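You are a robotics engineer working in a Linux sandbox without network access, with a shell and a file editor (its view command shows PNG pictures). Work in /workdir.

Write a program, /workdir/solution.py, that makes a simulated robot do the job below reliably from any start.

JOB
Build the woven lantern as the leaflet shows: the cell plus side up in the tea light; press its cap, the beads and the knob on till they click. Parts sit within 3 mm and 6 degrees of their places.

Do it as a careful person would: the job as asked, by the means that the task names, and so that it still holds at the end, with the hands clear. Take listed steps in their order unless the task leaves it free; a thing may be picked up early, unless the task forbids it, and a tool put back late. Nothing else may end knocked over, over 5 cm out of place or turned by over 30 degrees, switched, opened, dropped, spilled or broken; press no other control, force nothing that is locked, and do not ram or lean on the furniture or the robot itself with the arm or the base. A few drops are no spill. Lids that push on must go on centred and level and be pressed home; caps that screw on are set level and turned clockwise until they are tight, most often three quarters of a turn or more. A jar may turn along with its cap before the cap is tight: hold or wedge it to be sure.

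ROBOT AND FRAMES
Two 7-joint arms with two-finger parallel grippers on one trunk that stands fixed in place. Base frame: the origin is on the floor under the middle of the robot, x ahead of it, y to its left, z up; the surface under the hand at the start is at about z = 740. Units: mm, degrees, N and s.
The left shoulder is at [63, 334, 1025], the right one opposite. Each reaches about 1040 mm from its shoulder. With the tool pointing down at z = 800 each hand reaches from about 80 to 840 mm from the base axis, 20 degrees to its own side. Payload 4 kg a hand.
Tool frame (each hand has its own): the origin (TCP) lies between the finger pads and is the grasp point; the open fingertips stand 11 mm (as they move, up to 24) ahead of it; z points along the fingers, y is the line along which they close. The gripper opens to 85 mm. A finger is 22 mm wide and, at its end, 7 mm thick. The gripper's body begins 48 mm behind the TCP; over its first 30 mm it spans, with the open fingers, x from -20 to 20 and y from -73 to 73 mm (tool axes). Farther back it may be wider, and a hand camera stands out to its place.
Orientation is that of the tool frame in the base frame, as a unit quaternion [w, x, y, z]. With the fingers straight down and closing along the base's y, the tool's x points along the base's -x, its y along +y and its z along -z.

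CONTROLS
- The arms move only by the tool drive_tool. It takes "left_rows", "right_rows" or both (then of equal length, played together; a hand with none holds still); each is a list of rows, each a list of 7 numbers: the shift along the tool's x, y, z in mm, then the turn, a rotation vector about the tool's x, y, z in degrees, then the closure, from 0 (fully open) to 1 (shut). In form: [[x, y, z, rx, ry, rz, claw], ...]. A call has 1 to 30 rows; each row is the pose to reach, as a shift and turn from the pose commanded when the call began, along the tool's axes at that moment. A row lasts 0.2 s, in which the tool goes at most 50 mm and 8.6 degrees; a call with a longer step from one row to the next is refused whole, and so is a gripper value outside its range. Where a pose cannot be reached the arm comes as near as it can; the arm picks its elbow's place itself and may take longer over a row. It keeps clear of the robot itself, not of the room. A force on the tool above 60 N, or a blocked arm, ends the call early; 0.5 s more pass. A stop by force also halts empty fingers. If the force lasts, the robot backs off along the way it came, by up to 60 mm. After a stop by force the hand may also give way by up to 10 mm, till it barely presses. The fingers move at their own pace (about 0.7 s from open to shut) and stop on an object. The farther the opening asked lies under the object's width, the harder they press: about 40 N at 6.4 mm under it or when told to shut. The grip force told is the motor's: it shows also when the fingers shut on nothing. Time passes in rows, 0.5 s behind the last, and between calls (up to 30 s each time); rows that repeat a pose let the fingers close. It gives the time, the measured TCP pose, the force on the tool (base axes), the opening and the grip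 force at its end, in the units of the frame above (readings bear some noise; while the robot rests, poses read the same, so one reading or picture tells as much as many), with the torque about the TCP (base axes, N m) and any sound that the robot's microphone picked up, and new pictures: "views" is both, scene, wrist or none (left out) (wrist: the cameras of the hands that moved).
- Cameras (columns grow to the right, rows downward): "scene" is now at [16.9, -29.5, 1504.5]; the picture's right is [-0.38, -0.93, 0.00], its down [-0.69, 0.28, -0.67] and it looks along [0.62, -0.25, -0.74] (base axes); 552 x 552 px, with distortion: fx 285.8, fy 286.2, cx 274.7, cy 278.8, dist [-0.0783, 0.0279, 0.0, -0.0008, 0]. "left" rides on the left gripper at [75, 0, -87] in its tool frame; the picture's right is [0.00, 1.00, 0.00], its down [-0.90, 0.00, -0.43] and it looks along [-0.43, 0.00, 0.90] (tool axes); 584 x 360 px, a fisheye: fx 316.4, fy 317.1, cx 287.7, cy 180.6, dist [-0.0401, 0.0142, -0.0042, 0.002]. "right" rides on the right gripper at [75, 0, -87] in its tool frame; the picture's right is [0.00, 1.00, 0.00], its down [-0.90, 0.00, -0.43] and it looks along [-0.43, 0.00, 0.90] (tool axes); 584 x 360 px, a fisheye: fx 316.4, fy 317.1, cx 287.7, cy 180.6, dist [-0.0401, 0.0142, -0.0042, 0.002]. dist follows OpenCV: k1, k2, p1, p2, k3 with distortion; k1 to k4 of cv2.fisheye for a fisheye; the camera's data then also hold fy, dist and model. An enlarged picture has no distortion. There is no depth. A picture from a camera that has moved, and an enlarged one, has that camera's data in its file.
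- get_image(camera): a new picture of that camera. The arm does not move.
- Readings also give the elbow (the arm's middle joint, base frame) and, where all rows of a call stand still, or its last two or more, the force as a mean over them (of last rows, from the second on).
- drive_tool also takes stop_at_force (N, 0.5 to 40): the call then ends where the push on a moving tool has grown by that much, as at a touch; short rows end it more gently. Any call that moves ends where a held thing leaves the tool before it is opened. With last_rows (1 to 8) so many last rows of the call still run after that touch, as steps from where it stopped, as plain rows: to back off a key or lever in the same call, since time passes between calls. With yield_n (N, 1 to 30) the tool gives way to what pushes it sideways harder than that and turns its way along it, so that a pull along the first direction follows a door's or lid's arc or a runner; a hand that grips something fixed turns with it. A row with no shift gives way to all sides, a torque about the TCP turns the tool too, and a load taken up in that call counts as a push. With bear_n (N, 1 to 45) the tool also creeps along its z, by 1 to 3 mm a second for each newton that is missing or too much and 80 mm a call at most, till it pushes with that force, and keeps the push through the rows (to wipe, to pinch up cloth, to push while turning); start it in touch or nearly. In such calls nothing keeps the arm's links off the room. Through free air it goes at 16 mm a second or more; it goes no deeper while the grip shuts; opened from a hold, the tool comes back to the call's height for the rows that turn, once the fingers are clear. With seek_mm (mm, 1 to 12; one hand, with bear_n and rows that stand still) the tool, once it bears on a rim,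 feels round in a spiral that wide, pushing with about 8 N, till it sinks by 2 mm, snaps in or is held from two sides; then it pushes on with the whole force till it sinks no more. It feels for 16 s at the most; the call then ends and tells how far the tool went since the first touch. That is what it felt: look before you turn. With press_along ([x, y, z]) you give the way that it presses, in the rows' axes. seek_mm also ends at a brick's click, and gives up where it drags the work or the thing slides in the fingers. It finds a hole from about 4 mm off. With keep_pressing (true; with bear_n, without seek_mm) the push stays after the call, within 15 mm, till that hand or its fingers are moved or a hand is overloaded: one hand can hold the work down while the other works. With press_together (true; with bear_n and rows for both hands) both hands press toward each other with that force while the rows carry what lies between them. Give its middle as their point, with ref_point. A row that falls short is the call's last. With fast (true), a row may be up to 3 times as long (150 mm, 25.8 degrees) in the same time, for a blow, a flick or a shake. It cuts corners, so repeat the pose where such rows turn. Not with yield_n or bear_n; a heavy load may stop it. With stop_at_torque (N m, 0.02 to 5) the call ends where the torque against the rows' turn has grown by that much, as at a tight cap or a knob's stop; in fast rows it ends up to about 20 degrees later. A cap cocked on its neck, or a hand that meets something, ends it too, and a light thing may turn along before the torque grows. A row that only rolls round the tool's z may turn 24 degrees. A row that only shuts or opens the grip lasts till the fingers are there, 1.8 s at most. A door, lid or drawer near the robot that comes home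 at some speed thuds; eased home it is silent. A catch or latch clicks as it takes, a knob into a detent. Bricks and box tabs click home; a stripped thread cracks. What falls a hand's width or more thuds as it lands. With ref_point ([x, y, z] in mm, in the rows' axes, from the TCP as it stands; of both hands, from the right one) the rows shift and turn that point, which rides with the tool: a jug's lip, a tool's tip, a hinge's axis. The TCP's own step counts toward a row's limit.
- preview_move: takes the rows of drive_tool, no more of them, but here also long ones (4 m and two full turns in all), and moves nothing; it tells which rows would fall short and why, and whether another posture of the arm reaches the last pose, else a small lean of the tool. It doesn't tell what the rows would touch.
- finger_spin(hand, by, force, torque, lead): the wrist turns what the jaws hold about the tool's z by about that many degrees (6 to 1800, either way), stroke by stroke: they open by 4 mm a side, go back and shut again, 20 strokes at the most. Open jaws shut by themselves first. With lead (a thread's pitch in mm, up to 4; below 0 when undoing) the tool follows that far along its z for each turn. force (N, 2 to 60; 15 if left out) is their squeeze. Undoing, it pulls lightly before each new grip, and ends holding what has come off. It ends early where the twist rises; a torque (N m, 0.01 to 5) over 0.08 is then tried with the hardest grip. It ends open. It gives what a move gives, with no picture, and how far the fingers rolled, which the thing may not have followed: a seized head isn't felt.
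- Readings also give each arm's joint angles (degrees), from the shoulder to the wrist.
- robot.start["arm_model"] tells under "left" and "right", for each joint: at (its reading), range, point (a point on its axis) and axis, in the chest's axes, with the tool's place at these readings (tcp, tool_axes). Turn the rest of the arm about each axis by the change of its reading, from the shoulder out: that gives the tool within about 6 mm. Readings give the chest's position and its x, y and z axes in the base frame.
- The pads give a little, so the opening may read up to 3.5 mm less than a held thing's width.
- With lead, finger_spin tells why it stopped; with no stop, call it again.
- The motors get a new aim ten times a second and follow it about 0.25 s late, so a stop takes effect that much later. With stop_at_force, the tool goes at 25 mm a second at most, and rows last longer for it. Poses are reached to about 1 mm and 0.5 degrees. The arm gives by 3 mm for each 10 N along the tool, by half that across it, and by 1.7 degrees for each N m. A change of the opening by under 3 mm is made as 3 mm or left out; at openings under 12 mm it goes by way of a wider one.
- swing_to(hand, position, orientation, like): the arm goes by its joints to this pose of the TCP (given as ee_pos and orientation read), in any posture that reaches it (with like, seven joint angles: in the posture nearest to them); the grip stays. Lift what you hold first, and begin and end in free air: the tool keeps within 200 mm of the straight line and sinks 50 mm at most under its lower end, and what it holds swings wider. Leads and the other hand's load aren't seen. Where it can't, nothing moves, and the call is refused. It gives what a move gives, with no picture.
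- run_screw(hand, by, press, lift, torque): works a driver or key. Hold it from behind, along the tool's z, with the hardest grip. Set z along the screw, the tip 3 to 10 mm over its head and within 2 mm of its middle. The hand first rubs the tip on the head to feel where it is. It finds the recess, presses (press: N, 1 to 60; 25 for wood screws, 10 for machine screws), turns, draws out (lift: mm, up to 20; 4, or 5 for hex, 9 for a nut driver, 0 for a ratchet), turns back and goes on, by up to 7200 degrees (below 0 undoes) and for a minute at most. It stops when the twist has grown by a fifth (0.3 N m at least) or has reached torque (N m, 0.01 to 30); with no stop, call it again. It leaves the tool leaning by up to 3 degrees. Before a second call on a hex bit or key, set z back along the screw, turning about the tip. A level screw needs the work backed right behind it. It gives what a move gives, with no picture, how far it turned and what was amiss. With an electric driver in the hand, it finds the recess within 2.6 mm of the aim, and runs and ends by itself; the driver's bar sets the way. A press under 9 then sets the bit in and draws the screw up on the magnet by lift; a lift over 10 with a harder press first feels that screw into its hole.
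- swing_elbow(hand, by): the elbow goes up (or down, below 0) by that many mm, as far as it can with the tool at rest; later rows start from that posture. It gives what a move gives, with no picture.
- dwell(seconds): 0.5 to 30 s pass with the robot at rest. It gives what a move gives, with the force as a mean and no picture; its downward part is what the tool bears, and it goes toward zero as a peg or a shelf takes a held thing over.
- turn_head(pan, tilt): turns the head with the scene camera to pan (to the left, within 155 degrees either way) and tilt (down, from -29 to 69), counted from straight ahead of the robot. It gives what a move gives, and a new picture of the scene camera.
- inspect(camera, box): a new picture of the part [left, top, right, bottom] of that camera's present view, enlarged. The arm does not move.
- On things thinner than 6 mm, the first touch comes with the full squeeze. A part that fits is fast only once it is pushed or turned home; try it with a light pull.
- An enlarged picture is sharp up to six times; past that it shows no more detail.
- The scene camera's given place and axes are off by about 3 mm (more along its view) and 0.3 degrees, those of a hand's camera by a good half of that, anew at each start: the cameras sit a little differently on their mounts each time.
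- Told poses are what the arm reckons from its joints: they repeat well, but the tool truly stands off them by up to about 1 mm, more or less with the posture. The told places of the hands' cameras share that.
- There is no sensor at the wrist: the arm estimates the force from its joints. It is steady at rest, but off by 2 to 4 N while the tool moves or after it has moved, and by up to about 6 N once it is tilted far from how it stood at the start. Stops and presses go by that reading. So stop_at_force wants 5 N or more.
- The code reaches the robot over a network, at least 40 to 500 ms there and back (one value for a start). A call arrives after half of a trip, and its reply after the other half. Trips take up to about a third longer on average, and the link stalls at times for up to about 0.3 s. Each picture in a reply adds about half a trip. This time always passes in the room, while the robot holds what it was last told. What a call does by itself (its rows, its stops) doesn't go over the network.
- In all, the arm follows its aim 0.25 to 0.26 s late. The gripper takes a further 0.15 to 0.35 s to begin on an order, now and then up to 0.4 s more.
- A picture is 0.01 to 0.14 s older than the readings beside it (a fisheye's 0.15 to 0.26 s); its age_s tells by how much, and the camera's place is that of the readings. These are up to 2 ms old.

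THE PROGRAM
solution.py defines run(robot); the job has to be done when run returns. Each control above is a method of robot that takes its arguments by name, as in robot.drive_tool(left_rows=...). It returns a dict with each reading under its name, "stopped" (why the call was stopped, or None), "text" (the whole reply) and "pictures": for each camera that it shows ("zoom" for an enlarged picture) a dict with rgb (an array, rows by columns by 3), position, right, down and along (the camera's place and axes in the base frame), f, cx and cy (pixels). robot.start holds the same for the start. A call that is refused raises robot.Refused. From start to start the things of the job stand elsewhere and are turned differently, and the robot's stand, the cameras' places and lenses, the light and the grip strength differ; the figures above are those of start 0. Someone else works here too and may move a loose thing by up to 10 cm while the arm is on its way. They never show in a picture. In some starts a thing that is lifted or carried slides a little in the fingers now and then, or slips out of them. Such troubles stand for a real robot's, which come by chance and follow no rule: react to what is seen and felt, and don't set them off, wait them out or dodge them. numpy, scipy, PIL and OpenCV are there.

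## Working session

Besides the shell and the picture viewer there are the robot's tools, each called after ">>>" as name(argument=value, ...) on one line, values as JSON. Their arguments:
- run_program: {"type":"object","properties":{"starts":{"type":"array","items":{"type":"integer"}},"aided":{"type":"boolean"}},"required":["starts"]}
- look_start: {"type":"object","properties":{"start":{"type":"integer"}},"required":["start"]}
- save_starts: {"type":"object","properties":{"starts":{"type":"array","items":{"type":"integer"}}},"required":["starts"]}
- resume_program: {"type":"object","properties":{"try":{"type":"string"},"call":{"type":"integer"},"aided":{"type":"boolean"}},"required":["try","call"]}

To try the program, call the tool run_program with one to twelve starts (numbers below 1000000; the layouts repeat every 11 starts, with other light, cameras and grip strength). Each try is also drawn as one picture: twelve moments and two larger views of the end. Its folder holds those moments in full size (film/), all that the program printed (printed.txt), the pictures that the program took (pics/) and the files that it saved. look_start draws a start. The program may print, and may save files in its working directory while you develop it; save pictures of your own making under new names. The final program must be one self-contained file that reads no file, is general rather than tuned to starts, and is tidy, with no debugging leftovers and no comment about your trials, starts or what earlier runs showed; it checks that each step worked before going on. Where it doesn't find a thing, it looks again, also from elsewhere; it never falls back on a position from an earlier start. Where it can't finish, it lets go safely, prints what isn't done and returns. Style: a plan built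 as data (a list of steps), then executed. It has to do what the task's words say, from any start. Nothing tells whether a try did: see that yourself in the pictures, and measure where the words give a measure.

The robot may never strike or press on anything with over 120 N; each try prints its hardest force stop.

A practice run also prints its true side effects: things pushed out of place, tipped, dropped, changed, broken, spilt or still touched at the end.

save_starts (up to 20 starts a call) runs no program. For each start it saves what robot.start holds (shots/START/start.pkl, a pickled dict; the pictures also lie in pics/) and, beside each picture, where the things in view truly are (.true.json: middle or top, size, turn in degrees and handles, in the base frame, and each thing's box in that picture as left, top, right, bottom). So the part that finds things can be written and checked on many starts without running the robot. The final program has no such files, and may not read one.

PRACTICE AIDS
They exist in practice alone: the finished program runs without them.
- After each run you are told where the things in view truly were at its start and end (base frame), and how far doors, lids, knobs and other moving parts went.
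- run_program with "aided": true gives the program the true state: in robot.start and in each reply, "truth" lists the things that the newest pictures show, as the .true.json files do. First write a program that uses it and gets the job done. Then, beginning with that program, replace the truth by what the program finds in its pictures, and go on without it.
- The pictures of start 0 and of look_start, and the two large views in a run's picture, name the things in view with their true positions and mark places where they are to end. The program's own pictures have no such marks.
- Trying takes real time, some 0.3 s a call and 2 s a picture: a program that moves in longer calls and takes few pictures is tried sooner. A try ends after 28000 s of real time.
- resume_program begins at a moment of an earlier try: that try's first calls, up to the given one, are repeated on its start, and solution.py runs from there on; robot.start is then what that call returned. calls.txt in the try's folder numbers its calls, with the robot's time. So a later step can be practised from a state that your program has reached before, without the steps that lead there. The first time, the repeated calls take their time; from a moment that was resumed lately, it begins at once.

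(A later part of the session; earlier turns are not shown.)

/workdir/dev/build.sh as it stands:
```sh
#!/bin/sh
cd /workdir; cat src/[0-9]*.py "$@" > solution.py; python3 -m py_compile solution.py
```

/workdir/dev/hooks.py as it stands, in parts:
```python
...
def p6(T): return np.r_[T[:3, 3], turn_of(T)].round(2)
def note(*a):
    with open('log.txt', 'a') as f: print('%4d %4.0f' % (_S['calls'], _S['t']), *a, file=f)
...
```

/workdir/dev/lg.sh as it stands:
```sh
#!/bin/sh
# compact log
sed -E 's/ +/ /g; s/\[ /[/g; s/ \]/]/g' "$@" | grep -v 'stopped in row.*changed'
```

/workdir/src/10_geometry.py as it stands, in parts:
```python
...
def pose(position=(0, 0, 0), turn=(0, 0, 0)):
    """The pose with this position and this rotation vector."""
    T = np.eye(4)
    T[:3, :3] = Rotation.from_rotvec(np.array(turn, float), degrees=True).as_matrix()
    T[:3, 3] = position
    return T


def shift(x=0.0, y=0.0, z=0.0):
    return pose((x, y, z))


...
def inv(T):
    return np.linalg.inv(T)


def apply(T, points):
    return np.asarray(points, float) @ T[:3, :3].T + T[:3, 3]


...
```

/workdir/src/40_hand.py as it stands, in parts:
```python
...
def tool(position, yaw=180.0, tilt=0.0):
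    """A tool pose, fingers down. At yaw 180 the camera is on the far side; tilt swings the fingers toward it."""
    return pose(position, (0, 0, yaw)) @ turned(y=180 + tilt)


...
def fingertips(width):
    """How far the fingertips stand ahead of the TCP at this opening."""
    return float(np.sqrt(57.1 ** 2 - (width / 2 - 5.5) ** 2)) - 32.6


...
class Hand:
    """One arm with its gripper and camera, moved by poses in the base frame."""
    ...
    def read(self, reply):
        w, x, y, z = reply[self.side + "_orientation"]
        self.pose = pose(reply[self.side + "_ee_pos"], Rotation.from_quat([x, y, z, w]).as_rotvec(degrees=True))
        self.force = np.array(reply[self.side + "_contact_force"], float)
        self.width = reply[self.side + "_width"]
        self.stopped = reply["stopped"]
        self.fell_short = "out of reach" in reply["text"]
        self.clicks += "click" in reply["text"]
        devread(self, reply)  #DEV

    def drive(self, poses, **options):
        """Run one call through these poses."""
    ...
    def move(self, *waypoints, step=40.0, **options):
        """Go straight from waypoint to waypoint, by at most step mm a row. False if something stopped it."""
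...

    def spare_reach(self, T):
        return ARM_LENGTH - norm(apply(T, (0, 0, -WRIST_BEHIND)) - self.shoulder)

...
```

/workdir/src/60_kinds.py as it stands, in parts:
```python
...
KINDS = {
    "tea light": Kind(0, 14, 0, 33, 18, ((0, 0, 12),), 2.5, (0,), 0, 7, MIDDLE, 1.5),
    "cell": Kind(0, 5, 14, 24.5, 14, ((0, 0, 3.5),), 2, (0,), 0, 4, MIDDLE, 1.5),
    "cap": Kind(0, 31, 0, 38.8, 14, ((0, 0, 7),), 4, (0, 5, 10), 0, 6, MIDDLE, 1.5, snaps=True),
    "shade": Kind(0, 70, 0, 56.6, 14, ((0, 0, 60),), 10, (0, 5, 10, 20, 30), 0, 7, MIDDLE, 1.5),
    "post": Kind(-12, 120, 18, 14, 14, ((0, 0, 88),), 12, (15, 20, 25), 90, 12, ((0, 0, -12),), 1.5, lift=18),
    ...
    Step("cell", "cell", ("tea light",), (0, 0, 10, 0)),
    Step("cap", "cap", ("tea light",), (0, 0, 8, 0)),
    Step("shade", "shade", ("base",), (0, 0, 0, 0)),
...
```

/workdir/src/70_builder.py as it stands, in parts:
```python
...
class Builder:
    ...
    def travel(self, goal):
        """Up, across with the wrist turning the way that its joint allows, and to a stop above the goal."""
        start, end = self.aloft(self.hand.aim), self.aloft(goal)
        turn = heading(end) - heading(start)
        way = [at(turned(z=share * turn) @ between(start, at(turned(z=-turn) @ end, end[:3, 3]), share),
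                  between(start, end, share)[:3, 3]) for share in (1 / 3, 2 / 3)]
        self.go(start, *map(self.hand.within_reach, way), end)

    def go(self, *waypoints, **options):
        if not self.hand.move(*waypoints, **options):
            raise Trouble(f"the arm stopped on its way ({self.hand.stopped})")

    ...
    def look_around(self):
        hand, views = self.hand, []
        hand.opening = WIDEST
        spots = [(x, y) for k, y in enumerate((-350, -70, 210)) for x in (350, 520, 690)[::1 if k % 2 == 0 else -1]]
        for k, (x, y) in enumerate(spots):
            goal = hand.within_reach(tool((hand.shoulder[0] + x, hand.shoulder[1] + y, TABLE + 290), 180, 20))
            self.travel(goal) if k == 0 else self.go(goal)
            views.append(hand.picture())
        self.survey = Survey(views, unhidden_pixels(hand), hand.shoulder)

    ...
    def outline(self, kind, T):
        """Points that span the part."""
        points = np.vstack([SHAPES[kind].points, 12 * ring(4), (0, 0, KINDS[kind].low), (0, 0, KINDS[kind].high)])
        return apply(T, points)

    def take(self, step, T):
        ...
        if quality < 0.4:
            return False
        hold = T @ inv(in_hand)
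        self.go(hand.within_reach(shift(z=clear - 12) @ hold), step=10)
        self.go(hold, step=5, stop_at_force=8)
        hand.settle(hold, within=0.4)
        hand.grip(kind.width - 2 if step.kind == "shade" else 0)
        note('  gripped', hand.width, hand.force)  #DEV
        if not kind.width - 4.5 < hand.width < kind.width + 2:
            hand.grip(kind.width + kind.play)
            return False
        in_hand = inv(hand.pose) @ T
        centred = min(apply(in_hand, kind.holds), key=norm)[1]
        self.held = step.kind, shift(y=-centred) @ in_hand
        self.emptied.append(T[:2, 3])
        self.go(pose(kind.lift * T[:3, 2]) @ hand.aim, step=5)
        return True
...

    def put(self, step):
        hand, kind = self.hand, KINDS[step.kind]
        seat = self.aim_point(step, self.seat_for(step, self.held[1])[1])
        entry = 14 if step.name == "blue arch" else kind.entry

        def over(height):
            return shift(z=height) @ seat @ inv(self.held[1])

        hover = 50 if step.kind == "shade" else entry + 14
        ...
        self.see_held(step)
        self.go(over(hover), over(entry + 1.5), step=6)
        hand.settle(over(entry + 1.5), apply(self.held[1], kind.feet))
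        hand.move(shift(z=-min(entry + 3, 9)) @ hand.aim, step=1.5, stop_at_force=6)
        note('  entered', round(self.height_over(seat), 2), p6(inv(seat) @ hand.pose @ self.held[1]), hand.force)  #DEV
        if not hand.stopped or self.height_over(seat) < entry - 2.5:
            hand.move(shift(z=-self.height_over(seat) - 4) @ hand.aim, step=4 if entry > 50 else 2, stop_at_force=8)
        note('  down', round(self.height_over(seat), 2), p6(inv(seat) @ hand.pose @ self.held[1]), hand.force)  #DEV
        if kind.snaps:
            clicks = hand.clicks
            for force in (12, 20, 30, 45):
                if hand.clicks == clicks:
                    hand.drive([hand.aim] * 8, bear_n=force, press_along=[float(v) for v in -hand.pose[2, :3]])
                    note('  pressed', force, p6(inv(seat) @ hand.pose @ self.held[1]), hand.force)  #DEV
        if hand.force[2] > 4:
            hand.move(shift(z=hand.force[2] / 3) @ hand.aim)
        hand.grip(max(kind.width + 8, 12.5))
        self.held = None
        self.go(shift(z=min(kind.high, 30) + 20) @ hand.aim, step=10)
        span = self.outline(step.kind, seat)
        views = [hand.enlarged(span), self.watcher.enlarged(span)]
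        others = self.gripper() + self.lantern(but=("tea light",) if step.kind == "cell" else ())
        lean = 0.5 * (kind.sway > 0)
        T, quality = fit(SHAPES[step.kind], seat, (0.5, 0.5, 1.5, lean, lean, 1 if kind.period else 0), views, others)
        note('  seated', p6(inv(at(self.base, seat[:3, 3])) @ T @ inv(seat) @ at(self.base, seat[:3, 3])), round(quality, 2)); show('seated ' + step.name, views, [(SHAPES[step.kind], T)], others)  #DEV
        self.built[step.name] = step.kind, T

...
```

```bash
cd /workdir && python3 - <<'E'
p='src/40_hand.py'; s=open(p).read()
s=s.replace('''self.clicks += "click" in reply["text"]''','''self.clicks += "snap" in str(reply.get("heard"))''')
s=s.replace('''        self.width = reply[self.side + "_width"]
''','''        self.width = reply[self.side + "_width"]
        self.joints = np.array(reply[self.side + "_joint angles"], float)
''')
s=s.replace('''        self.stopped = reply["stopped"]
        self.fell_short = "out of reach" in reply["text"]
''','''        self.stopped = reply["stopped"] or ("out of reach" if "out of reach" in reply["text"] else None)
''')
s=s.replace('''    def spare_reach(self, T):''','''    def raise_elbow(self):
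        if abs(self.joints[2]) > 30:
            self.read(self.robot.swing_elbow(hand=self.side, by=200))
            self.aim = self.pose
            note('   elbow', self.joints)  #DEV

    def spare_reach(self, T):''')
open(p,'w').write(s)
p='src/70_builder.py'; s=open(p).read()
s=s.replace('''        self.go(start, *map(self.hand.within_reach, way), end)
''','''        self.go(start, *map(self.hand.within_reach, way), end)
        self.hand.raise_elbow()
''')
s=s.replace("for x in (350, 520, 690)[","for x in (330, 500, 690)[").replace("TABLE + 290), 180, 20))","TABLE + 290), 180, min(20, (x - 330) / 10)))")
s=s.replace("if not kind.width - 4.5 < hand.width < kind.width + 2:","if not max(kind.width - 4.5, kind.width / 2) < hand.width < kind.width + 2:")
a=s.index("        if kind.snaps:\n"); b=s.index("        if hand.force[2] > 4:")
s=s[:a]+s[b:]
s=s.replace('''        span = self.outline(step.kind, seat)
''','''        if kind.snaps:
            self.press(step, seat)
        span = self.outline(step.kind, seat)
''')
s=s.replace('''    def put(self, step):''','''    def press(self, step, seat):
        """Press on the part with the fingertips, harder and harder, until it clicks."""
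        hand = self.hand
        hand.opening, top = (16, 11) if step.kind == "cap" else (0, KINDS[step.kind].high)
        on_top = tool(apply(seat, (0, 0, top + 1 + fingertips(hand.opening))))
        self.go(shift(z=28) @ on_top, step=10)
        self.go(shift(z=4) @ on_top, step=6)
        hand.move(shift(z=-6) @ on_top, step=1.5, stop_at_force=6)
        clicks = hand.clicks
        note('  touched', p6(inv(on_top) @ hand.pose))  #DEV
        for force in (10, 15, 20, 25, 30, 37, 45):
            if hand.clicks == clicks:
                hand.drive([hand.aim] * 6, bear_n=force)
                note('  pressed', force, p6(inv(on_top) @ hand.pose), hand.force)  #DEV
        hand.move(shift(z=3) @ hand.pose, shift(z=25) @ on_top, step=4)

    def put(self, step):''')
open(p,'w').write(s)
p='src/60_kinds.py'; s=open(p).read()
s=s.replace('("tea light",), (0, 0, 8, 0))','("tea light",), (0, 0, 9.5, 0))')
open(p,'w').write(s)
E
dev/build.sh dev/hooks.py
```

```text
(no output)
```

>>> run_program(starts=[0,1,2,3,4,5])

```text
start 0: the program ran to its end; ended at 991 s after 667 calls; force stops 0; side effects: none; picture: runs/012_start0/film.png
truly, at the start (base frame, mm): tea light body middle [575.0, -280.0, 747.0], turned -9.0 degrees; coin cell middle [520.0, -227.0, 756.0], turned -90.0 degrees; paper shade middle [625.0, -165.0, 775.0], turned -63.0 degrees; grooved post middle [718.0, -140.0, 812.0], turned -90.0 degrees; grooved post middle [772.0, -140.0, 812.0], turned -90.0 degrees; grooved post middle [718.0, -194.0, 812.0], turned -90.0 degrees; grooved post middle [772.0, -194.0, 812.0], turned -90.0 degrees; red woven panel middle [617.0, -627.0, 795.0], turned -90.0 degrees; blue woven panel middle [663.0, -627.0, 795.0], turned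 -90.0 degrees; red woven panel middle [755.0, -627.0, 795.0], turned -90.0 degrees; blue woven panel middle [709.0, -627.0, 795.0], turned -90.0 degrees; top frame middle [764.0, -377.0, 744.0], turned 2.0 degrees; red card arch middle [525.0, -627.0, 774.0], turned -90.0 degrees; blue card arch middle [571.0, -627.0, 778.0], turned -90.0 degrees; flame cap middle [670.0, -258.0, 755.0], turned -49.0 degrees; gold bead middle [463.0, -468.0, 749.0], turned -97.0 degrees
truly, at the end (base frame, mm): tea light body middle [625.0, -418.0, 773.0], turned 36.0 degrees; coin cell middle [625.0, -417.0, 779.0], turned -121.0 degrees; paper shade middle [626.0, -418.0, 801.0], turned -18.0 degrees; grooved post middle [579.0, -464.0, 820.0], turned -90.0 degrees; grooved post middle [579.0, -372.0, 820.0], turned -90.0 degrees; grooved post middle [671.0, -464.0, 820.0], turned -90.0 degrees; grooved post middle [671.0, -372.0, 820.0], turned -90.0 degrees; red woven panel middle [671.0, -418.0, 816.0], turned -90.0 degrees; blue woven panel middle [625.0, -464.0, 816.0], turned 0.0 degrees; red woven panel middle [579.0, -418.0, 816.0], turned -90.0 degrees; blue woven panel middle [625.0, -372.0, 816.0], turned 0.0 degrees; top frame middle [625.0, -418.0, 872.0], turned 0.0 degrees; red card arch middle [625.0, -388.0, 878.0], turned 0.0 degrees; blue card arch middle [624.0, -422.0, 908.0], turned -89.0 degrees; flame cap middle [625.0, -418.0, 791.0], turned 27.0 degrees; gold bead middle [671.0, -372.0, 885.0], turned -143.0 degrees

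start 1: the program ran to its end; ended at 844 s after 577 calls; force stops 0; side effects: none; picture: runs/012_start1/film.png
truly, at the start (base frame, mm): tea light body middle [383.0, -488.0, 747.0], turned 124.0 degrees; coin cell middle [520.0, -277.0, 756.0], turned -90.0 degrees; paper shade middle [638.0, -217.0, 775.0], turned 109.0 degrees; grooved post middle [718.0, -191.0, 812.0], turned -90.0 degrees; grooved post middle [772.0, -191.0, 812.0], turned -90.0 degrees; grooved post middle [718.0, -245.0, 812.0], turned -90.0 degrees; grooved post middle [772.0, -245.0, 812.0], turned -90.0 degrees; red woven panel middle [616.0, -677.0, 795.0], turned -90.0 degrees; blue woven panel middle [662.0, -678.0, 795.0], turned -90.0 degrees; red woven panel middle [754.0, -677.0, 795.0], turned -90.0 degrees; blue woven panel middle [708.0, -677.0, 795.0], turned -90.0 degrees; top frame middle [772.0, -465.0, 744.0], turned -87.0 degrees; red card arch middle [525.0, -677.0, 774.0], turned -90.0 degrees; blue card arch middle [571.0, -677.0, 778.0], turned -90.0 degrees; flame cap middle [457.0, -297.0, 755.0], turned 105.0 degrees; gold bead middle [603.0, -326.0, 749.0], turned -35.0 degrees
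truly, at the end (base frame, mm): tea light body middle [625.0, -467.0, 773.0], turned 128.0 degrees; coin cell middle [626.0, -467.0, 779.0], turned -90.0 degrees; paper shade middle [625.0, -467.0, 801.0], turned 153.0 degrees; grooved post middle [580.0, -513.0, 820.0], turned -90.0 degrees; grooved post middle [580.0, -421.0, 820.0], turned -90.0 degrees; grooved post middle [672.0, -513.0, 820.0], turned -89.0 degrees; grooved post middle [672.0, -421.0, 820.0], turned -90.0 degrees; red woven panel middle [672.0, -468.0, 816.0], turned -91.0 degrees; blue woven panel middle [626.0, -513.0, 816.0], turned 0.0 degrees; red woven panel middle [580.0, -467.0, 816.0], turned -90.0 degrees; blue woven panel middle [626.0, -421.0, 816.0], turned 0.0 degrees; top frame middle [625.0, -467.0, 872.0], turned -90.0 degrees; red card arch middle [525.0, -678.0, 774.0], turned -90.0 degrees; blue card arch middle [571.0, -677.0, 778.0], turned -90.0 degrees; flame cap middle [625.0, -467.0, 790.0], turned 120.0 degrees; gold bead middle [580.0, -513.0, 885.0], turned -34.0 degrees
Stopped: the arm stopped on its way (stopped in row 6 (right hand): the held thing left the tool; the commanded pose is now the measured one)

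start 2: the program ran to its end; ended at 72 s after 39 calls; force stops 0; side effects: none; picture: runs/012_start2/film.png
truly, at the start (base frame, mm): tea light body middle [484.0, -157.0, 747.0], turned 40.0 degrees; coin cell middle [520.0, -227.0, 756.0], turned -90.0 degrees; paper shade middle [426.0, -375.0, 775.0], turned 24.0 degrees; grooved post middle [718.0, -141.0, 812.0], turned -90.0 degrees; grooved post middle [772.0, -141.0, 812.0], turned -90.0 degrees; grooved post middle [718.0, -195.0, 812.0], turned -90.0 degrees; grooved post middle [772.0, -195.0, 812.0], turned -90.0 degrees; red woven panel middle [616.0, -627.0, 795.0], turned -90.0 degrees; blue woven panel middle [662.0, -628.0, 795.0], turned -90.0 degrees; red woven panel middle [754.0, -627.0, 795.0], turned -90.0 degrees; blue woven panel middle [708.0, -627.0, 795.0], turned -90.0 degrees; top frame middle [777.0, -398.0, 744.0], turned -87.0 degrees; red card arch middle [525.0, -627.0, 774.0], turned -90.0 degrees; blue card arch middle [571.0, -627.0, 778.0], turned -90.0 degrees; flame cap middle [642.0, -211.0, 755.0], turned 73.0 degrees; gold bead middle [466.0, -277.0, 749.0], turned -25.0 degrees
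truly, at the end (base frame, mm): tea light body middle [484.0, -157.0, 747.0], turned 40.0 degrees; coin cell middle [520.0, -227.0, 756.0], turned -90.0 degrees; paper shade middle [426.0, -375.0, 775.0], turned 24.0 degrees; grooved post middle [718.0, -141.0, 812.0], turned -90.0 degrees; grooved post middle [772.0, -141.0, 812.0], turned -90.0 degrees; grooved post middle [718.0, -195.0, 812.0], turned -90.0 degrees; grooved post middle [772.0, -195.0, 812.0], turned -90.0 degrees; red woven panel middle [616.0, -627.0, 795.0], turned -90.0 degrees; blue woven panel middle [662.0, -628.0, 795.0], turned -90.0 degrees; red woven panel middle [754.0, -627.0, 795.0], turned -90.0 degrees; blue woven panel middle [708.0, -627.0, 795.0], turned -90.0 degrees; top frame middle [777.0, -398.0, 744.0], turned -87.0 degrees; red card arch middle [525.0, -627.0, 774.0], turned -90.0 degrees; blue card arch middle [571.0, -627.0, 778.0], turned -90.0 degrees; flame cap middle [642.0, -211.0, 755.0], turned 73.0 degrees; gold bead middle [466.0, -277.0, 749.0], turned -25.0 degrees
Stopped: the tea light is out of reach

start 3: the program ran to its end; ended at 1051 s after 668 calls; force stops 0; side effects: none; picture: runs/012_start3/film.png
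truly, at the start (base frame, mm): tea light body middle [572.0, -309.0, 747.0], turned -95.0 degrees; coin cell middle [520.0, -227.0, 756.0], turned -90.0 degrees; paper shade middle [640.0, -211.0, 775.0], turned -71.0 degrees; grooved post middle [718.0, -141.0, 812.0], turned -90.0 degrees; grooved post middle [772.0, -141.0, 812.0], turned -90.0 degrees; grooved post middle [718.0, -195.0, 812.0], turned -90.0 degrees; grooved post middle [772.0, -195.0, 812.0], turned -90.0 degrees; red woven panel middle [616.0, -627.0, 795.0], turned -90.0 degrees; blue woven panel middle [662.0, -628.0, 795.0], turned -90.0 degrees; red woven panel middle [754.0, -627.0, 795.0], turned -90.0 degrees; blue woven panel middle [708.0, -627.0, 795.0], turned -90.0 degrees; top frame middle [755.0, -481.0, 744.0], turned 161.0 degrees; red card arch middle [525.0, -627.0, 774.0], turned -90.0 degrees; blue card arch middle [571.0, -627.0, 778.0], turned -90.0 degrees; flame cap middle [489.0, -166.0, 755.0], turned 83.0 degrees; gold bead middle [493.0, -373.0, 749.0], turned -122.0 degrees
truly, at the end (base frame, mm): tea light body middle [625.0, -417.0, 773.0], turned -96.0 degrees; coin cell middle [626.0, -417.0, 779.0], turned -74.0 degrees; paper shade middle [625.0, -418.0, 801.0], turned -27.0 degrees; grooved post middle [579.0, -464.0, 820.0], turned -90.0 degrees; grooved post middle [579.0, -372.0, 820.0], turned -90.0 degrees; grooved post middle [671.0, -464.0, 820.0], turned -90.0 degrees; grooved post middle [671.0, -371.0, 820.0], turned -90.0 degrees; red woven panel middle [671.0, -418.0, 816.0], turned -90.0 degrees; blue woven panel middle [626.0, -464.0, 816.0], turned 0.0 degrees; red woven panel middle [579.0, -418.0, 816.0], turned -90.0 degrees;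 blue woven panel middle [626.0, -372.0, 816.0], turned 0.0 degrees; top frame middle [625.0, -417.0, 872.0], turned -180.0 degrees; red card arch middle [625.0, -418.0, 898.0], turned 0.0 degrees; blue card arch middle [626.0, -417.0, 903.0], turned -90.0 degrees; flame cap middle [625.0, -417.0, 790.0], turned 99.0 degrees; gold bead middle [671.0, -371.0, 885.0], turned -156.0 degrees

start 4: the program ran to its end; ended at 604 s after 409 calls; force stops 0; side effects: ln post3 is still touched; picture: runs/012_start4/film.png
truly, at the start (base frame, mm): tea light body middle [578.0, -257.0, 747.0], turned 85.0 degrees; coin cell middle [520.0, -227.0, 756.0], turned -90.0 degrees; paper shade middle [723.0, -254.0, 775.0], turned 70.0 degrees; grooved post middle [718.0, -140.0, 812.0], turned -90.0 degrees; grooved post middle [772.0, -140.0, 812.0], turned -90.0 degrees; grooved post middle [718.0, -194.0, 812.0], turned -90.0 degrees; grooved post middle [772.0, -194.0, 812.0], turned -90.0 degrees; red woven panel middle [617.0, -627.0, 795.0], turned -90.0 degrees; blue woven panel middle [663.0, -627.0, 795.0], turned -90.0 degrees; red woven panel middle [755.0, -627.0, 795.0], turned -90.0 degrees; blue woven panel middle [709.0, -627.0, 795.0], turned -90.0 degrees; top frame middle [771.0, -367.0, 744.0], turned -86.0 degrees; red card arch middle [525.0, -627.0, 774.0], turned -90.0 degrees; blue card arch middle [571.0, -627.0, 778.0], turned -90.0 degrees; flame cap middle [421.0, -413.0, 755.0], turned -121.0 degrees; gold bead middle [738.0, -96.0, 749.0], turned 79.0 degrees
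truly, at the end (base frame, mm): tea light body middle [623.0, -418.0, 779.0], turned 71.0 degrees; coin cell middle [621.0, -418.0, 785.0], turned 31.0 degrees; paper shade middle [620.0, -418.0, 806.0], turned 9.0 degrees; grooved post middle [569.0, -464.0, 821.0], turned -90.0 degrees; grooved post middle [569.0, -372.0, 821.0], turned -90.0 degrees; grooved post middle [661.0, -464.0, 830.0], turned -90.0 degrees; grooved post middle [660.0, -372.0, 830.0], turned -90.0 degrees; red woven panel middle [661.0, -418.0, 826.0], turned -89.0 degrees; blue woven panel middle [616.0, -464.0, 822.0], turned 0.0 degrees; red woven panel middle [569.0, -419.0, 816.0], turned -90.0 degrees; blue woven panel middle [615.0, -372.0, 823.0], turned 0.0 degrees; top frame middle [771.0, -367.0, 744.0], turned -86.0 degrees; red card arch middle [525.0, -627.0, 774.0], turned -90.0 degrees; blue card arch middle [571.0, -627.0, 778.0], turned -90.0 degrees; flame cap middle [621.0, -418.0, 796.0], turned -120.0 degrees; gold bead middle [738.0, -96.0, 749.0], turned 79.0 degrees
Stopped: the arm stopped on its way (stopped in row 4 (right hand): the force on the tool changed by as much as was asked; the commanded pose now lies on the row's line, as far along as the tool got)

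start 5: the program ran to its end; ended at 89 s after 47 calls; force stops 0; side effects: none; picture: runs/012_start5/film.png
truly, at the start (base frame, mm): tea light body middle [702.0, -305.0, 747.0], turned 15.0 degrees; coin cell middle [520.0, -227.0, 756.0], turned -90.0 degrees; paper shade middle [343.0, -356.0, 775.0], turned 143.0 degrees; grooved post middle [718.0, -140.0, 812.0], turned -90.0 degrees; grooved post middle [772.0, -140.0, 812.0], turned -90.0 degrees; grooved post middle [718.0, -194.0, 812.0], turned -90.0 degrees; grooved post middle [772.0, -194.0, 812.0], turned -90.0 degrees; red woven panel middle [617.0, -627.0, 795.0], turned -90.0 degrees; blue woven panel middle [663.0, -627.0, 795.0], turned -90.0 degrees; red woven panel middle [755.0, -627.0, 795.0], turned -90.0 degrees; blue woven panel middle [709.0, -627.0, 795.0], turned -90.0 degrees; top frame middle [775.0, -404.0, 744.0], turned -87.0 degrees; red card arch middle [525.0, -627.0, 774.0], turned -90.0 degrees; blue card arch middle [571.0, -627.0, 778.0], turned -90.0 degrees; flame cap middle [493.0, -292.0, 755.0], turned 167.0 degrees; gold bead middle [487.0, -509.0, 749.0], turned -125.0 degrees
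truly, at the end (base frame, mm): tea light body middle [625.0, -418.0, 773.0], turned -108.0 degrees; coin cell middle [520.0, -227.0, 756.0], turned -90.0 degrees; paper shade middle [343.0, -356.0, 775.0], turned 143.0 degrees; grooved post middle [718.0, -140.0, 812.0], turned -90.0 degrees; grooved post middle [772.0, -140.0, 812.0], turned -90.0 degrees; grooved post middle [718.0, -194.0, 812.0], turned -90.0 degrees; grooved post middle [772.0, -194.0, 812.0], turned -90.0 degrees; red woven panel middle [617.0, -627.0, 795.0], turned -90.0 degrees; blue woven panel middle [663.0, -627.0, 795.0], turned -90.0 degrees; red woven panel middle [755.0, -627.0, 795.0], turned -90.0 degrees; blue woven panel middle [709.0, -627.0, 795.0], turned -90.0 degrees; top frame middle [775.0, -404.0, 744.0], turned -87.0 degrees; red card arch middle [525.0, -627.0, 774.0], turned -90.0 degrees; blue card arch middle [571.0, -627.0, 778.0], turned -90.0 degrees; flame cap middle [493.0, -292.0, 755.0], turned 167.0 degrees; gold bead middle [487.0, -509.0, 749.0], turned -125.0 degrees
Stopped: the arm stopped on its way (stopped in row 11 (right hand): the held thing left the tool; the commanded pose is now the measured one)
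```

```bash
cd /workdir; for s in 1 5; do echo == $s; dev/lg.sh runs/012_start$s/log.txt | grep -v ' slot ' | cut -c1-200 | tail -n 7; tail -n 3 runs/012_start$s/moves.txt; done; echo; grep -h 'held change' runs/012_start[0134]/log.txt | dev/lg.sh | tr -d '[]' | awk '{m=0; for(i=5;i<=10;i++){v=$i<0?-$i:$i; if(v>m)m=v}; if(m>1.5||$11<0.55)print}'
```

```text
== 1
 565 827 pressed 15 [1.83 0.03 0.48 -0.23 0.57 -0.11] [-1.4 2.2 15.6]
 568 829 seated [0.13 -0.34 1.09 0. 0. -0.] 0.62
 568 829 STEP red arch
 568 829 hold [526.1 -677.4 750.58 0. 0. 90.] yaw 90 tilt -0 cost 1.5 [0. 0. 44.]
 573 836 look [525.63 -674.82 749.95 -0.03 -0.03 89.96] 0.76
 576 842 gripped 2.9 [-0.7 2.1 1.3]
 577 844 > stopped in row 6 (right hand): the held thing left the tool; the commanded pose is now the measured one
575 r 8 [0.11, -0.12, 32.08, -0.01, -0.1, 0.08, 0.81] {'stop_at_force': 8} [525.6, -675.0, 809.2] [-0.5, 2.1, 1.1] 16.0 [-29.6, 49.9, 13.6, 75.4, -12.6, 56.2, -44.6]
576 r 3 [-0.0, 0.0, 0.0, -0.0, -0.0, 0.0, 1.0] {} [525.6, -675.1, 809.4] [-0.7, 2.1, 1.3] 2.9 [-29.6, 49.9, 13.6, 75.4, -12.6, 56.2, -44.6]
577 r 6 [-0.02, -0.01, -21.0, -0.0, -0.0, -0.0, 1.0] {} [525.0, -675.0, 830.2] [0.8, 1.3, 0.3] 0.0 [-29.5, 48.2, 13.9, 74.4, -12.2, 58.8, -44.9]
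== 5
 39 71 calibrated [0.06 0.06 0.9 0.08 0. 0.01 -0. 0. 0. 0.]
 39 71 STEP tea light
 39 71 hold [702.7 -303.1 739.98 0. 0. 0.] yaw 180 tilt -0 cost 0.2 [-0. 0. 18.]
 42 79 look [702.11 -304.82 740.06 0. 0. 0.] 0.87
 45 85 gripped 32.0 [1.8 -1. 2.5]
 47 89 > heard: thud
 47 89 > stopped in row 11 (right hand): the held thing left the tool; the commanded pose is now the measured one
45 r 3 [0.0, 0.0, 0.0, 0.0, 0.0, -0.0, 1.0] {} [702.0, -304.7, 773.2] [1.8, -1.0, 2.5] 32.0 [3.4, 60.3, 3.2, 58.2, -3.3, 61.5, 0.2]
46 r 3 [0.01, -0.01, -8.0, -0.0, -0.0, -0.0, 1.0] {} [701.8, -304.5, 781.1] [1.0, 0.2, -0.1] 32.0 [3.4, 59.7, 3.2, 58.0, -3.3, 62.3, 0.2]
47 r 11 [-77.23, 112.08, -159.36, 0.01, 0.03, 0.36, 1.0] {} [625.0, -416.7, 940.5] [-1.1, 1.0, 1.8] 0.0 [-7.2, 40.2, 3.2, 67.5, -2.2, 72.2, 10.4]

 50 86 held change 0.52 -0.03 -1.51 0.06 0.11 0. 0.68 w 32.8
 390 616 held change -1.06 1.08 -1.8 -0.47 -0.58 -0.2 0.87 w 2.3
 644 1014 held change -2.09 0.08 -1.63 0. 0. 0. 0.69 w 24.8
 368 541 held change -0.55 0.94 -1.86 -0.06 -0.01 0.01 0.83 w 2.4
```

```bash
cd /workdir && for s in 0 3; do echo == $s; dev/lg.sh runs/012_start$s/log.txt | grep -v ' slot ' | cut -c1-200 | sed -n '/STEP red arch/,$p'; done; echo == 4;  dev/lg.sh runs/012_start4/log.txt | grep -v ' slot ' | cut -c1-200 | tail -n 12
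```

```text
== 0
 569 848 STEP red arch
 569 848 hold [528.7 -629.5 750.65 0. 0. 90.] yaw 90 tilt -0 cost 1.5 [0. 0. 44.]
 574 855 look [526.26 -628.42 750.81 -0.1 -0.1 89.83] 0.85
 578 862 gripped 2.8 [-1.6 -1.6 0.6]
 583 869 held change [0.3 -0.06 -1.11 -0.04 0.23 -0.] 0.9 w 2.8
 593 881 unsettled [[0.2, 0.23, 1.07], [0.2, -0.32, 0.89]]
 594 883 entered 7.08 [-0.49 0.14 7.08 0.05 0.12 0.36] [-0.3 -1.9 0.]
 594 883 down 7.08 [-0.49 0.14 7.08 0.05 0.12 0.36] [-0.3 -1.9 0.]
 598 886 seated [0.04 -0.94 0.4 0.31 0. 1.89] 0.16
 598 886 STEP blue arch
 598 886 hold [574.7 -629.5 750.65 0. 0. 90.] yaw 90 tilt -0 cost 3.8 [-19. 0. 41.]
 603 894 look [572.28 -628.4 750.79 -0.06 -0.06 90.05] 0.82
 607 901 gripped 2.8 [-1.1 -0.6 -0.6]
 612 908 held change [-0.41 -0.71 -1.31 0.14 -0.71 0.05] 0.83 w 2.8
 622 920 unsettled [[-0.81, -0.33, 0.29], [-0.62, -0.34, 0.13]]
 623 922 entered 9.44 [0.1 -1.23 9.44 -0.23 -0.54 -0.12] [0.7 -1.9 0.1]
 624 924 down 8.22 [0.74 -1.61 8.22 -0.31 -0.79 -0.12] [0.5 -2.5 0.]
 628 927 seated [0.17 -0.05 0.11 -0. -0.11 -0.22] 0.3
 628 927 STEP knob
 628 927 hold [703.7 -521.5 739.65 0. 0. 0.] yaw 240 tilt 10 cost 82.9 [1. 2. 13.]
 631 937 look [702.14 -522.58 739.81 0. 0. 0.] 0.45
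 634 942 gripped 23.2 [0.5 -3.5 -0.6]
 639 948 held change [-1.34 -0.01 -0.92 0. 0. -0.] 0.55 w 23.2
 649 960 unsettled [[1.31, 0.36, 3.42]]
 650 962 entered 7.92 [0.7 1.81 7.92 0.23 -0.36 0.1] [1.6 -1. 8.3]
 651 964 down -4.28 [-0.11 1.52 -4.28 0.2 -0.2 -0.] [2.1 0. 8.]
 657 974 touched [0.06 0.41 6.09 -0. -0.11 -0.]
 658 976 pressed 10 [1.26 -0.89 19.29 -0.11 0.23 -0.11] [-0.8 0.8 9.1]
 659 978 pressed 15 [1.36 -1.59 19.49 -0.11 0.34 -0.11] [-1.3 1.3 15.]
 660 980 pressed 20 [1.46 -1.59 19.59 -0.11 0.34 -0.11] [-1.5 1.6 19.3]
 661 982 pressed 25 [2.36 -1.59 19.79 -0.23 0.57 -0.23] [-1.9 1.6 24.8]
 662 984 pressed 30 [2.76 -1.59 19.79 -0.23 0.8 -0.23] [-2.3 2.2 30.]
 663 986 pressed 37 [3.86 -1.99 19.59 -0.34 1.03 -0.23] [-2.4 2. 36.9]
 664 987 pressed 45 [4.86 -1.79 19.69 -0.34 1.15 -0.34] [-2.8 2.6 44.8]
 667 991 seated [0.27 -0.17 -1.25 0. 0. 0.] 0.18
== 3
 575 909 STEP red arch
 575 909 hold [526.1 -629.3 750.52 0. 0. 90.] yaw 90 tilt -0 cost 1.5 [0. 0. 44.]
 577 916 > right hand out of reach, approached as far as the arm can: row 1
 577 916 elbow [-18.6 32.9 23.5 82.7 -13.4 67.4 -46.1]
 581 919 look [524.17 -628.13 750.94 -0.01 -0.01 89.92] 0.94
 584 925 gripped 2.9 [0.3 -0.8 0.9]
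 589 932 held change [-0.84 0.19 -0.76 0.05 -0.64 0.04] 0.85 w 2.9
 591 937 entered 0.59 [-0.12 0.03 0.59 -0.21 -0.2 0.05] [0.4 0.3 3.6]
 592 939 down 0.09 [-0.66 0.05 0.09 -0.09 0.03 0.05] [-0.7 -0.5 10.2]
 597 944 seated [-0.19 -0.31 -0. -0.11 0. 0.12] 0.95
 597 944 STEP blue arch
 597 944 hold [572.1 -629.3 750.52 0. 0. 90.] yaw 90 tilt -0 cost 3.8 [-19. 0. 41.]
 602 952 look [570.06 -628.31 750.63 0.15 0.15 90.03] 0.93
 613 967 unsettled [[-0.44, -0.11, -0.09]]
 614 969 gripped 2.9 [3. 0.3 1.3]
 619 975 held change [-0.37 0.66 -1.14 0. -0.63 -0.06] 0.87 w 2.9
 626 986 entered 7.52 [0.4 0.21 7.52 0.19 -0.14 -0.02] [0.5 0.1 3.3]
 627 988 down 6.77 [0.46 -0.35 6.77 0.03 -0.3 -0.02] [0.2 0.1 2.3]
 631 992 seated [-0.63 0.59 0.28 -0. -0.01 0.11] 0.94
 631 992 STEP knob
 631 992 hold [409.1 -177.3 739.52 0. 0. 0.] yaw 180 tilt -0 cost 0.2 [-0. 0. 12.]
 634 1000 look [409.52 -178.17 739.55 0. 0. 0.] 0.45
 639 1008 gripped 24.8 [0.4 -0.3 2.3]
 644 1014 held change [-2.09 0.08 -1.63 0. 0. 0.] 0.69 w 24.8
 654 1027 unsettled [[0.34, 0.51, 0.2]]
 655 1029 entered 3.12 [0.14 0.2 3.12 0. -0. 0.11] [1.1 -0.4 2.]
 656 1031 down 2.71 [0.84 0.2 2.71 0. -0.23 0.11] [0.4 0.5 2.1]
 661 1040 touched [1.1 -0.05 -0.79 0.11 0.23 -0.11]
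 662 1042 pressed 10 [1. 0.05 -0.49 0. 0.46 -0.11] [-0.9 -0.5 10.]
 663 1044 pressed 15 [0.8 0.25 -0.39 0. 0.69 -0.23] [-1.2 0.8 15.3]
 664 1046 pressed 20 [1.2 -0.05 -0.49 -0.11 0.92 -0.11] [-2.7 0.3 20.6]
 665 1048 > heard: snap
 665 1048 pressed 25 [1.8 0.15 0.71 0. 1.03 -0.23] [-3.3 0.5 24.5]
 668 1050 seated [0.43 0.28 1.02 0. 0. 0.] 0.46
== 4
 360 529 look [753.6 -627.11 743.86 0.03 -0.16 89.97] 0.84
 363 534 gripped 2.4 [2. -0.6 -1.6]
 368 541 held change [-0.55 0.94 -1.86 -0.06 -0.01 0.01] 0.83 w 2.4
 378 553 unsettled [[0.33, -0.31, 0.51], [0.14, -0.3, 0.47]]
 379 555 entered 93.77 [0.74 0.12 93.77 -0.1 -0.05 0.11] [-0.8 0.4 1.]
 380 561 down 0.55 [0.78 -0.03 0.55 -0.18 -0.13 0.13] [-1.3 0. 7.8]
 385 566 seated [0.02 0.01 0.59 0.08 -0.06 0.1] 0.95
 385 566 STEP frame
 387 572 > right hand out of reach, approached as far as the arm can: row 1
 387 572 elbow [-54.6 25.7 -11.8 76.8 5.4 78.2 42.6]
 404 590 hold [773.7 -367.5 739.55 0. 0. 3.] yaw 93 tilt 8 cost 100.9 [-44. 1. 12.]
 407 600 look [770.48 -367.12 740.02 0. 0. 3.5] 0.96
```

View /workdir/runs/012_start3/film.png

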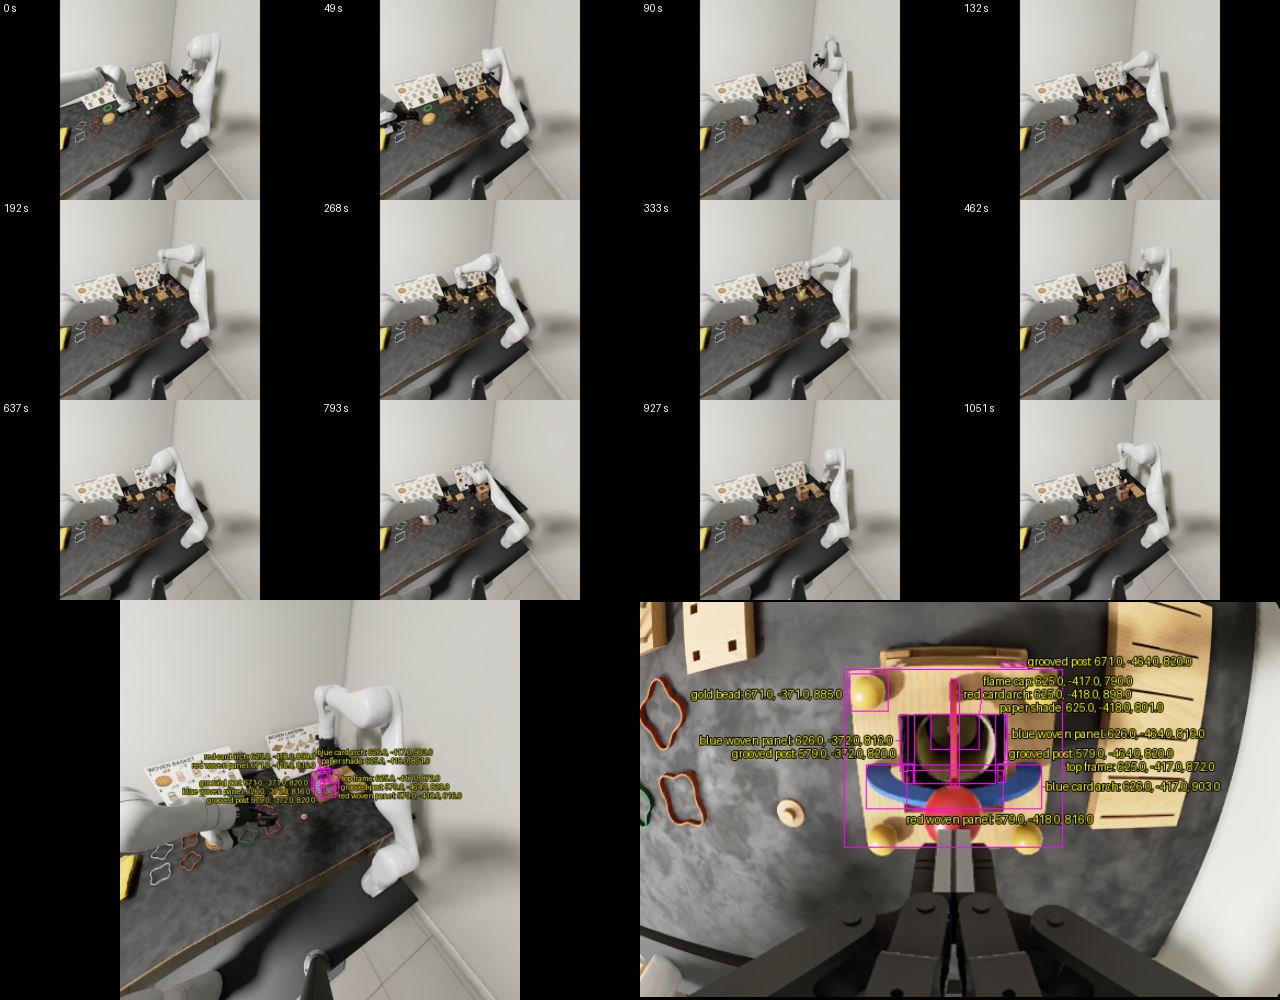

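```bash
cd /workdir && ls runs/012_start3/film runs/012_start5/film; python3 -c "
from PIL import Image; import glob
for f in sorted(glob.glob('runs/012_start3/film/*'))[-3:]: print(f, Image.open(f).size)"; grep -h -B0 -A1 'heard: snap' runs/012_start[0134]/log.txt | grep -v heard | grep -v '^--' | dev/lg.sh | cut -d' ' -f2-5 | tr '\n' ';'; du -sh runs/012_start3; df -h /workdir | tail -1
```

```text
runs/012_start3/film:
00_0s.png
01_49s.png
02_90s.png
03_132s.png
04_192s.png
05_268s.png
06_333s.png
07_462s.png
08_637s.png
09_793s.png
10_927s.png
11_1051s.png

runs/012_start5/film:
00_0s.png
01_8s.png
02_19s.png
03_24s.png
04_29s.png
05_39s.png
06_49s.png
07_60s.png
08_70s.png
09_77s.png
10_89s.png
11_89s.png
runs/012_start3/film/09_793s.png (640, 400)
runs/012_start3/film/10_927s.png (640, 400)
runs/012_start3/film/11_1051s.png (640, 400)
98 164 pressed 30;468 702 pressed 20;499 747 pressed 20;535 799 pressed 25;566 845 pressed 25;122 194 pressed 20;474 696 pressed 15;508 743 pressed 20;537 786 pressed 20;565 827 pressed 15;130 216 pressed 20;494 781 pressed 15;520 823 pressed 20;547 866 pressed 20;572 907 pressed 20;665 1048 pressed 25;123 189 pressed 25;101M	runs/012_start3
/dev/vda        252G  2.0G   80G   3% /
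```

```bash
cd /workdir && sed -n '/^58[0-9] /p;/^59[0-4] /p' runs/012_start0/moves.txt | cut -d']' -f1-3; echo; sed -n '/^60[3-9] /p;/^61[0-4] /p' runs/012_start3/moves.txt | cut -d']' -f1-4
```

```text
580 r 17 [-209.98, -100.21, -150.08, -0.25, 0.41, -89.72, 1.0] {} [626.7, -418.5, 981.4] [0.8, -1.4, -0.3
581 r 3 [0.03, -0.2, 26.03, -0.09, -0.09, -0.09, 1.0] {} [627.1, -418.5, 955.2] [-0.2, 0.5, 0.1
584 r 5 [-0.34, -0.04, 13.63, -0.0, -0.28, -0.13, 1.0] {} [626.8, -419.2, 942.0] [-0.5, -1.2, -0.3
585 r 2 [-0.07, -0.28, 0.19, 0.02, 0.09, -0.04, 1.0] {} [626.8, -419.1, 942.0] [-0.4, -1.3, -0.2
586 r 2 [-0.07, -0.24, 0.19, 0.02, 0.09, -0.04, 1.0] {} [627.3, -418.2, 941.3] [-0.5, -1.4, 0.3
587 r 2 [-0.27, 0.12, -0.09, -0.03, 0.04, 0.01, 1.0] {} [626.1, -417.8, 941.3] [-0.5, -1.8, 0.1
588 r 2 [0.21, 0.28, -0.09, 0.06, -0.14, -0.04, 1.0] {} [626.5, -419.2, 941.2] [-0.6, -1.7, 0.1
589 r 2 [0.05, -0.28, -0.13, -0.03, 0.04, -0.04, 1.0] {} [626.4, -418.3, 941.3] [-0.8, -1.5, -0.2
590 r 2 [0.09, 0.08, -0.09, -0.03, 0.04, 0.01, 1.0] {} [626.4, -418.4, 941.3] [-1.0, -1.6, -0.3
591 r 2 [0.09, 0.04, -0.09, -0.03, 0.04, -0.04, 1.0] {} [626.4, -418.4, 941.3] [-0.9, -1.5, -0.5
592 r 2 [0.09, 0.04, -0.09, -0.03, 0.04, -0.04, 1.0] {} [626.7, -418.5, 942.5] [-0.6, -2.3, 0.0
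593 r 2 [-0.03, -0.0, 0.39, 0.02, -0.05, 0.15, 1.0] {} [626.5, -418.6, 941.3] [-0.3, -2.0, -0.2
594 r 7 [0.03, -0.07, 9.0, 0.0, 0.0, -0.0, 1.0] {'stop_at_force': 6} [627.0, -418.6, 941.1] [-0.3, -1.9, 0.0

603 r 3 [-1.0, 1.82, 11.58, -0.22, -0.03, -0.03, 0.81] {} [570.5, -647.0, 842.0] [1.3, 0.0, 1.3] 16.0 [-22.0, 50.6, 20.7, 68.3, -17.7, 64.0, -46.6
604 r 9 [0.1, 0.05, 35.01, -0.11, -0.03, -0.01, 0.81] {'stop_at_force': 8} [570.1, -647.9, 807.3] [1.0, -0.6, 1.1] 16.0 [-22.3, 53.4, 20.1, 69.3, -18.4, 60.6, -46.1
605 r 2 [-0.24, -0.06, 0.12, 0.02, 0.03, -0.01, 0.81] {} [570.0, -647.9, 807.1] [0.9, -0.5, 1.1] 16.0 [-22.3, 53.4, 20.1, 69.4, -18.4, 60.6, -46.1
606 r 2 [-0.24, -0.1, 0.04, 0.02, 0.03, -0.01, 0.81] {} [570.0, -647.9, 807.1] [0.9, -0.5, 1.1] 16.0 [-22.3, 53.4, 20.1, 69.4, -18.4, 60.6, -46.1
607 r 2 [-0.24, -0.1, 0.04, 0.02, 0.03, -0.01, 0.81] {} [570.7, -646.8, 807.0] [0.7, -0.3, 0.9] 16.0 [-22.2, 53.4, 20.1, 69.4, -18.4, 60.6, -46.1
608 r 2 [0.2, 0.18, 0.01, 0.02, 0.03, -0.01, 0.81] {} [570.6, -646.9, 807.0] [0.6, -0.3, 1.0] 16.0 [-22.2, 53.4, 20.1, 69.4, -18.4, 60.6, -46.1
609 r 2 [0.16, 0.14, 0.01, 0.02, 0.03, -0.01, 0.81] {} [570.1, -647.7, 807.1] [0.7, 0.0, 1.3] 16.0 [-22.3, 53.4, 20.1, 69.4, -18.4, 60.6, -46.1
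610 r 2 [-0.16, -0.06, 0.04, 0.02, 0.03, -0.01, 0.81] {} [570.1, -647.7, 807.1] [0.7, 0.0, 1.3] 16.0 [-22.3, 53.4, 20.1, 69.4, -18.4, 60.6, -46.1
611 r 2 [-0.16, -0.06, 0.04, 0.02, 0.03, -0.01, 0.81] {} [570.8, -646.7, 807.2] [1.3, 0.4, 1.7] 16.0 [-22.1, 53.4, 20.1, 69.4, -18.4, 60.6, -46.1
612 r 2 [0.24, 0.22, 0.09, 0.02, 0.03, -0.01, 0.81] {} [569.8, -647.3, 806.9] [0.8, 0.4, 0.9] 16.0 [-22.0, 53.2, 20.3, 69.9, -18.3, 60.0, -46.2
613 r 2 [0.0, -0.18, -0.04, -0.01, -0.13, -0.01, 0.81] {} [569.9, -647.3, 806.8] [0.8, 0.4, 0.9] 16.0 [-22.0, 53.2, 20.3, 69.9, -18.3, 60.0, -46.2
614 r 3 [0.0, 0.0, 0.0, -0.0, 0.0, 0.0, 1.0] {} [570.6, -647.3, 807.0] [3.0, 0.3, 1.3] 2.9 [-22.0, 53.1, 20.2, 70.0, -18.4, 59.8, -46.1
```

```bash
cd /workdir && cat > dev/x_settle.py <<'E'


def run(robot):
    hand = Hand(robot, 'right')
    p = (625, -418, 960)
    hand.move(tool(p, 90), tool(p, 180))
    out = open('out.txt', 'w')
    def trial(name, pre, n=10, **opt):
        cmd = hand.pose.copy(); errs = []
        for k in range(n):
            d = np.array([0.17, 0.13, 0.11])
            rows = [[*map(float, d + q), 0, 0, 0, 0.5] for q in pre]
            hand.read(robot.drive_tool(right_rows=rows, **opt))
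            cmd = cmd @ pose(d)
            errs.append(p6(inv(cmd) @ hand.pose))
        e = np.array(errs)
        print(name, 'mean', e.mean(0), 'sd', e[1:].std(0), file=out)
        print('    x', e[:, 0].round(1), 'y', e[:, 1].round(1), 'z', e[:, 2].round(1), file=out)
    Z = np.zeros(3); a = np.array
    trial('plain', [Z, Z], 16)
    trial('long', [Z] * 12)
    trial('up4', [a([0, 0, -4]), Z, Z])
    trial('up4hold', [a([0, 0, -4])] * 3 + [Z] * 3)
    trial('diag3', [a([3, 3, -3])] * 3 + [Z] * 3)
    trial('up12', [a([0, 0, -12])] * 3 + [a([0, 0, -6])] + [Z] * 3)
    trial('dither', [a([1, 1, -1]) * s for s in (2, 2, -1.5, -1.5, 1, 1, -.6, -.6, .3, .3, 0, 0)])
    out.close()
E
dev/build.sh dev/hooks.py dev/x_settle.py
```

```text
(no output)
```

>>> run_program(starts=[0])

```text
start 0: the program ran to its end; ended at 156 s after 77 calls; force stops 0; side effects: none; picture: runs/013_start0/film.png
truly, at the start (base frame, mm): tea light body middle [575.0, -280.0, 747.0], turned -9.0 degrees; coin cell middle [520.0, -227.0, 756.0], turned -90.0 degrees; paper shade middle [625.0, -165.0, 775.0], turned -63.0 degrees; grooved post middle [718.0, -140.0, 812.0], turned -90.0 degrees; grooved post middle [772.0, -140.0, 812.0], turned -90.0 degrees; grooved post middle [718.0, -194.0, 812.0], turned -90.0 degrees; grooved post middle [772.0, -194.0, 812.0], turned -90.0 degrees; red woven panel middle [617.0, -627.0, 795.0], turned -90.0 degrees; blue woven panel middle [663.0, -627.0, 795.0], turned -90.0 degrees; red woven panel middle [755.0, -627.0, 795.0], turned -90.0 degrees; blue woven panel middle [709.0, -627.0, 795.0], turned -90.0 degrees; top frame middle [764.0, -377.0, 744.0], turned 2.0 degrees; red card arch middle [525.0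, -627.0, 774.0], turned -90.0 degrees; blue card arch middle [571.0, -627.0, 778.0], turned -90.0 degrees; flame cap middle [670.0, -258.0, 755.0], turned -49.0 degrees; gold bead middle [463.0, -468.0, 749.0], turned -97.0 degrees
truly, at the end (base frame, mm): tea light body middle [575.0, -280.0, 747.0], turned -9.0 degrees; coin cell middle [520.0, -227.0, 756.0], turned -90.0 degrees; paper shade middle [625.0, -165.0, 775.0], turned -63.0 degrees; grooved post middle [718.0, -140.0, 812.0], turned -90.0 degrees; grooved post middle [772.0, -140.0, 812.0], turned -90.0 degrees; grooved post middle [718.0, -194.0, 812.0], turned -90.0 degrees; grooved post middle [772.0, -194.0, 812.0], turned -90.0 degrees; red woven panel middle [617.0, -627.0, 795.0], turned -90.0 degrees; blue woven panel middle [663.0, -627.0, 795.0], turned -90.0 degrees; red woven panel middle [755.0, -627.0, 795.0], turned -90.0 degrees; blue woven panel middle [709.0, -627.0, 795.0], turned -90.0 degrees; top frame middle [764.0, -377.0, 744.0], turned 2.0 degrees; red card arch middle [525.0, -627.0, 774.0], turned -90.0 degrees; blue card arch middle [571.0, -627.0, 778.0], turned -90.0 degrees; flame cap middle [670.0, -258.0, 755.0], turned -49.0 degrees; gold bead middle [463.0, -468.0, 749.0], turned -97.0 degrees
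```

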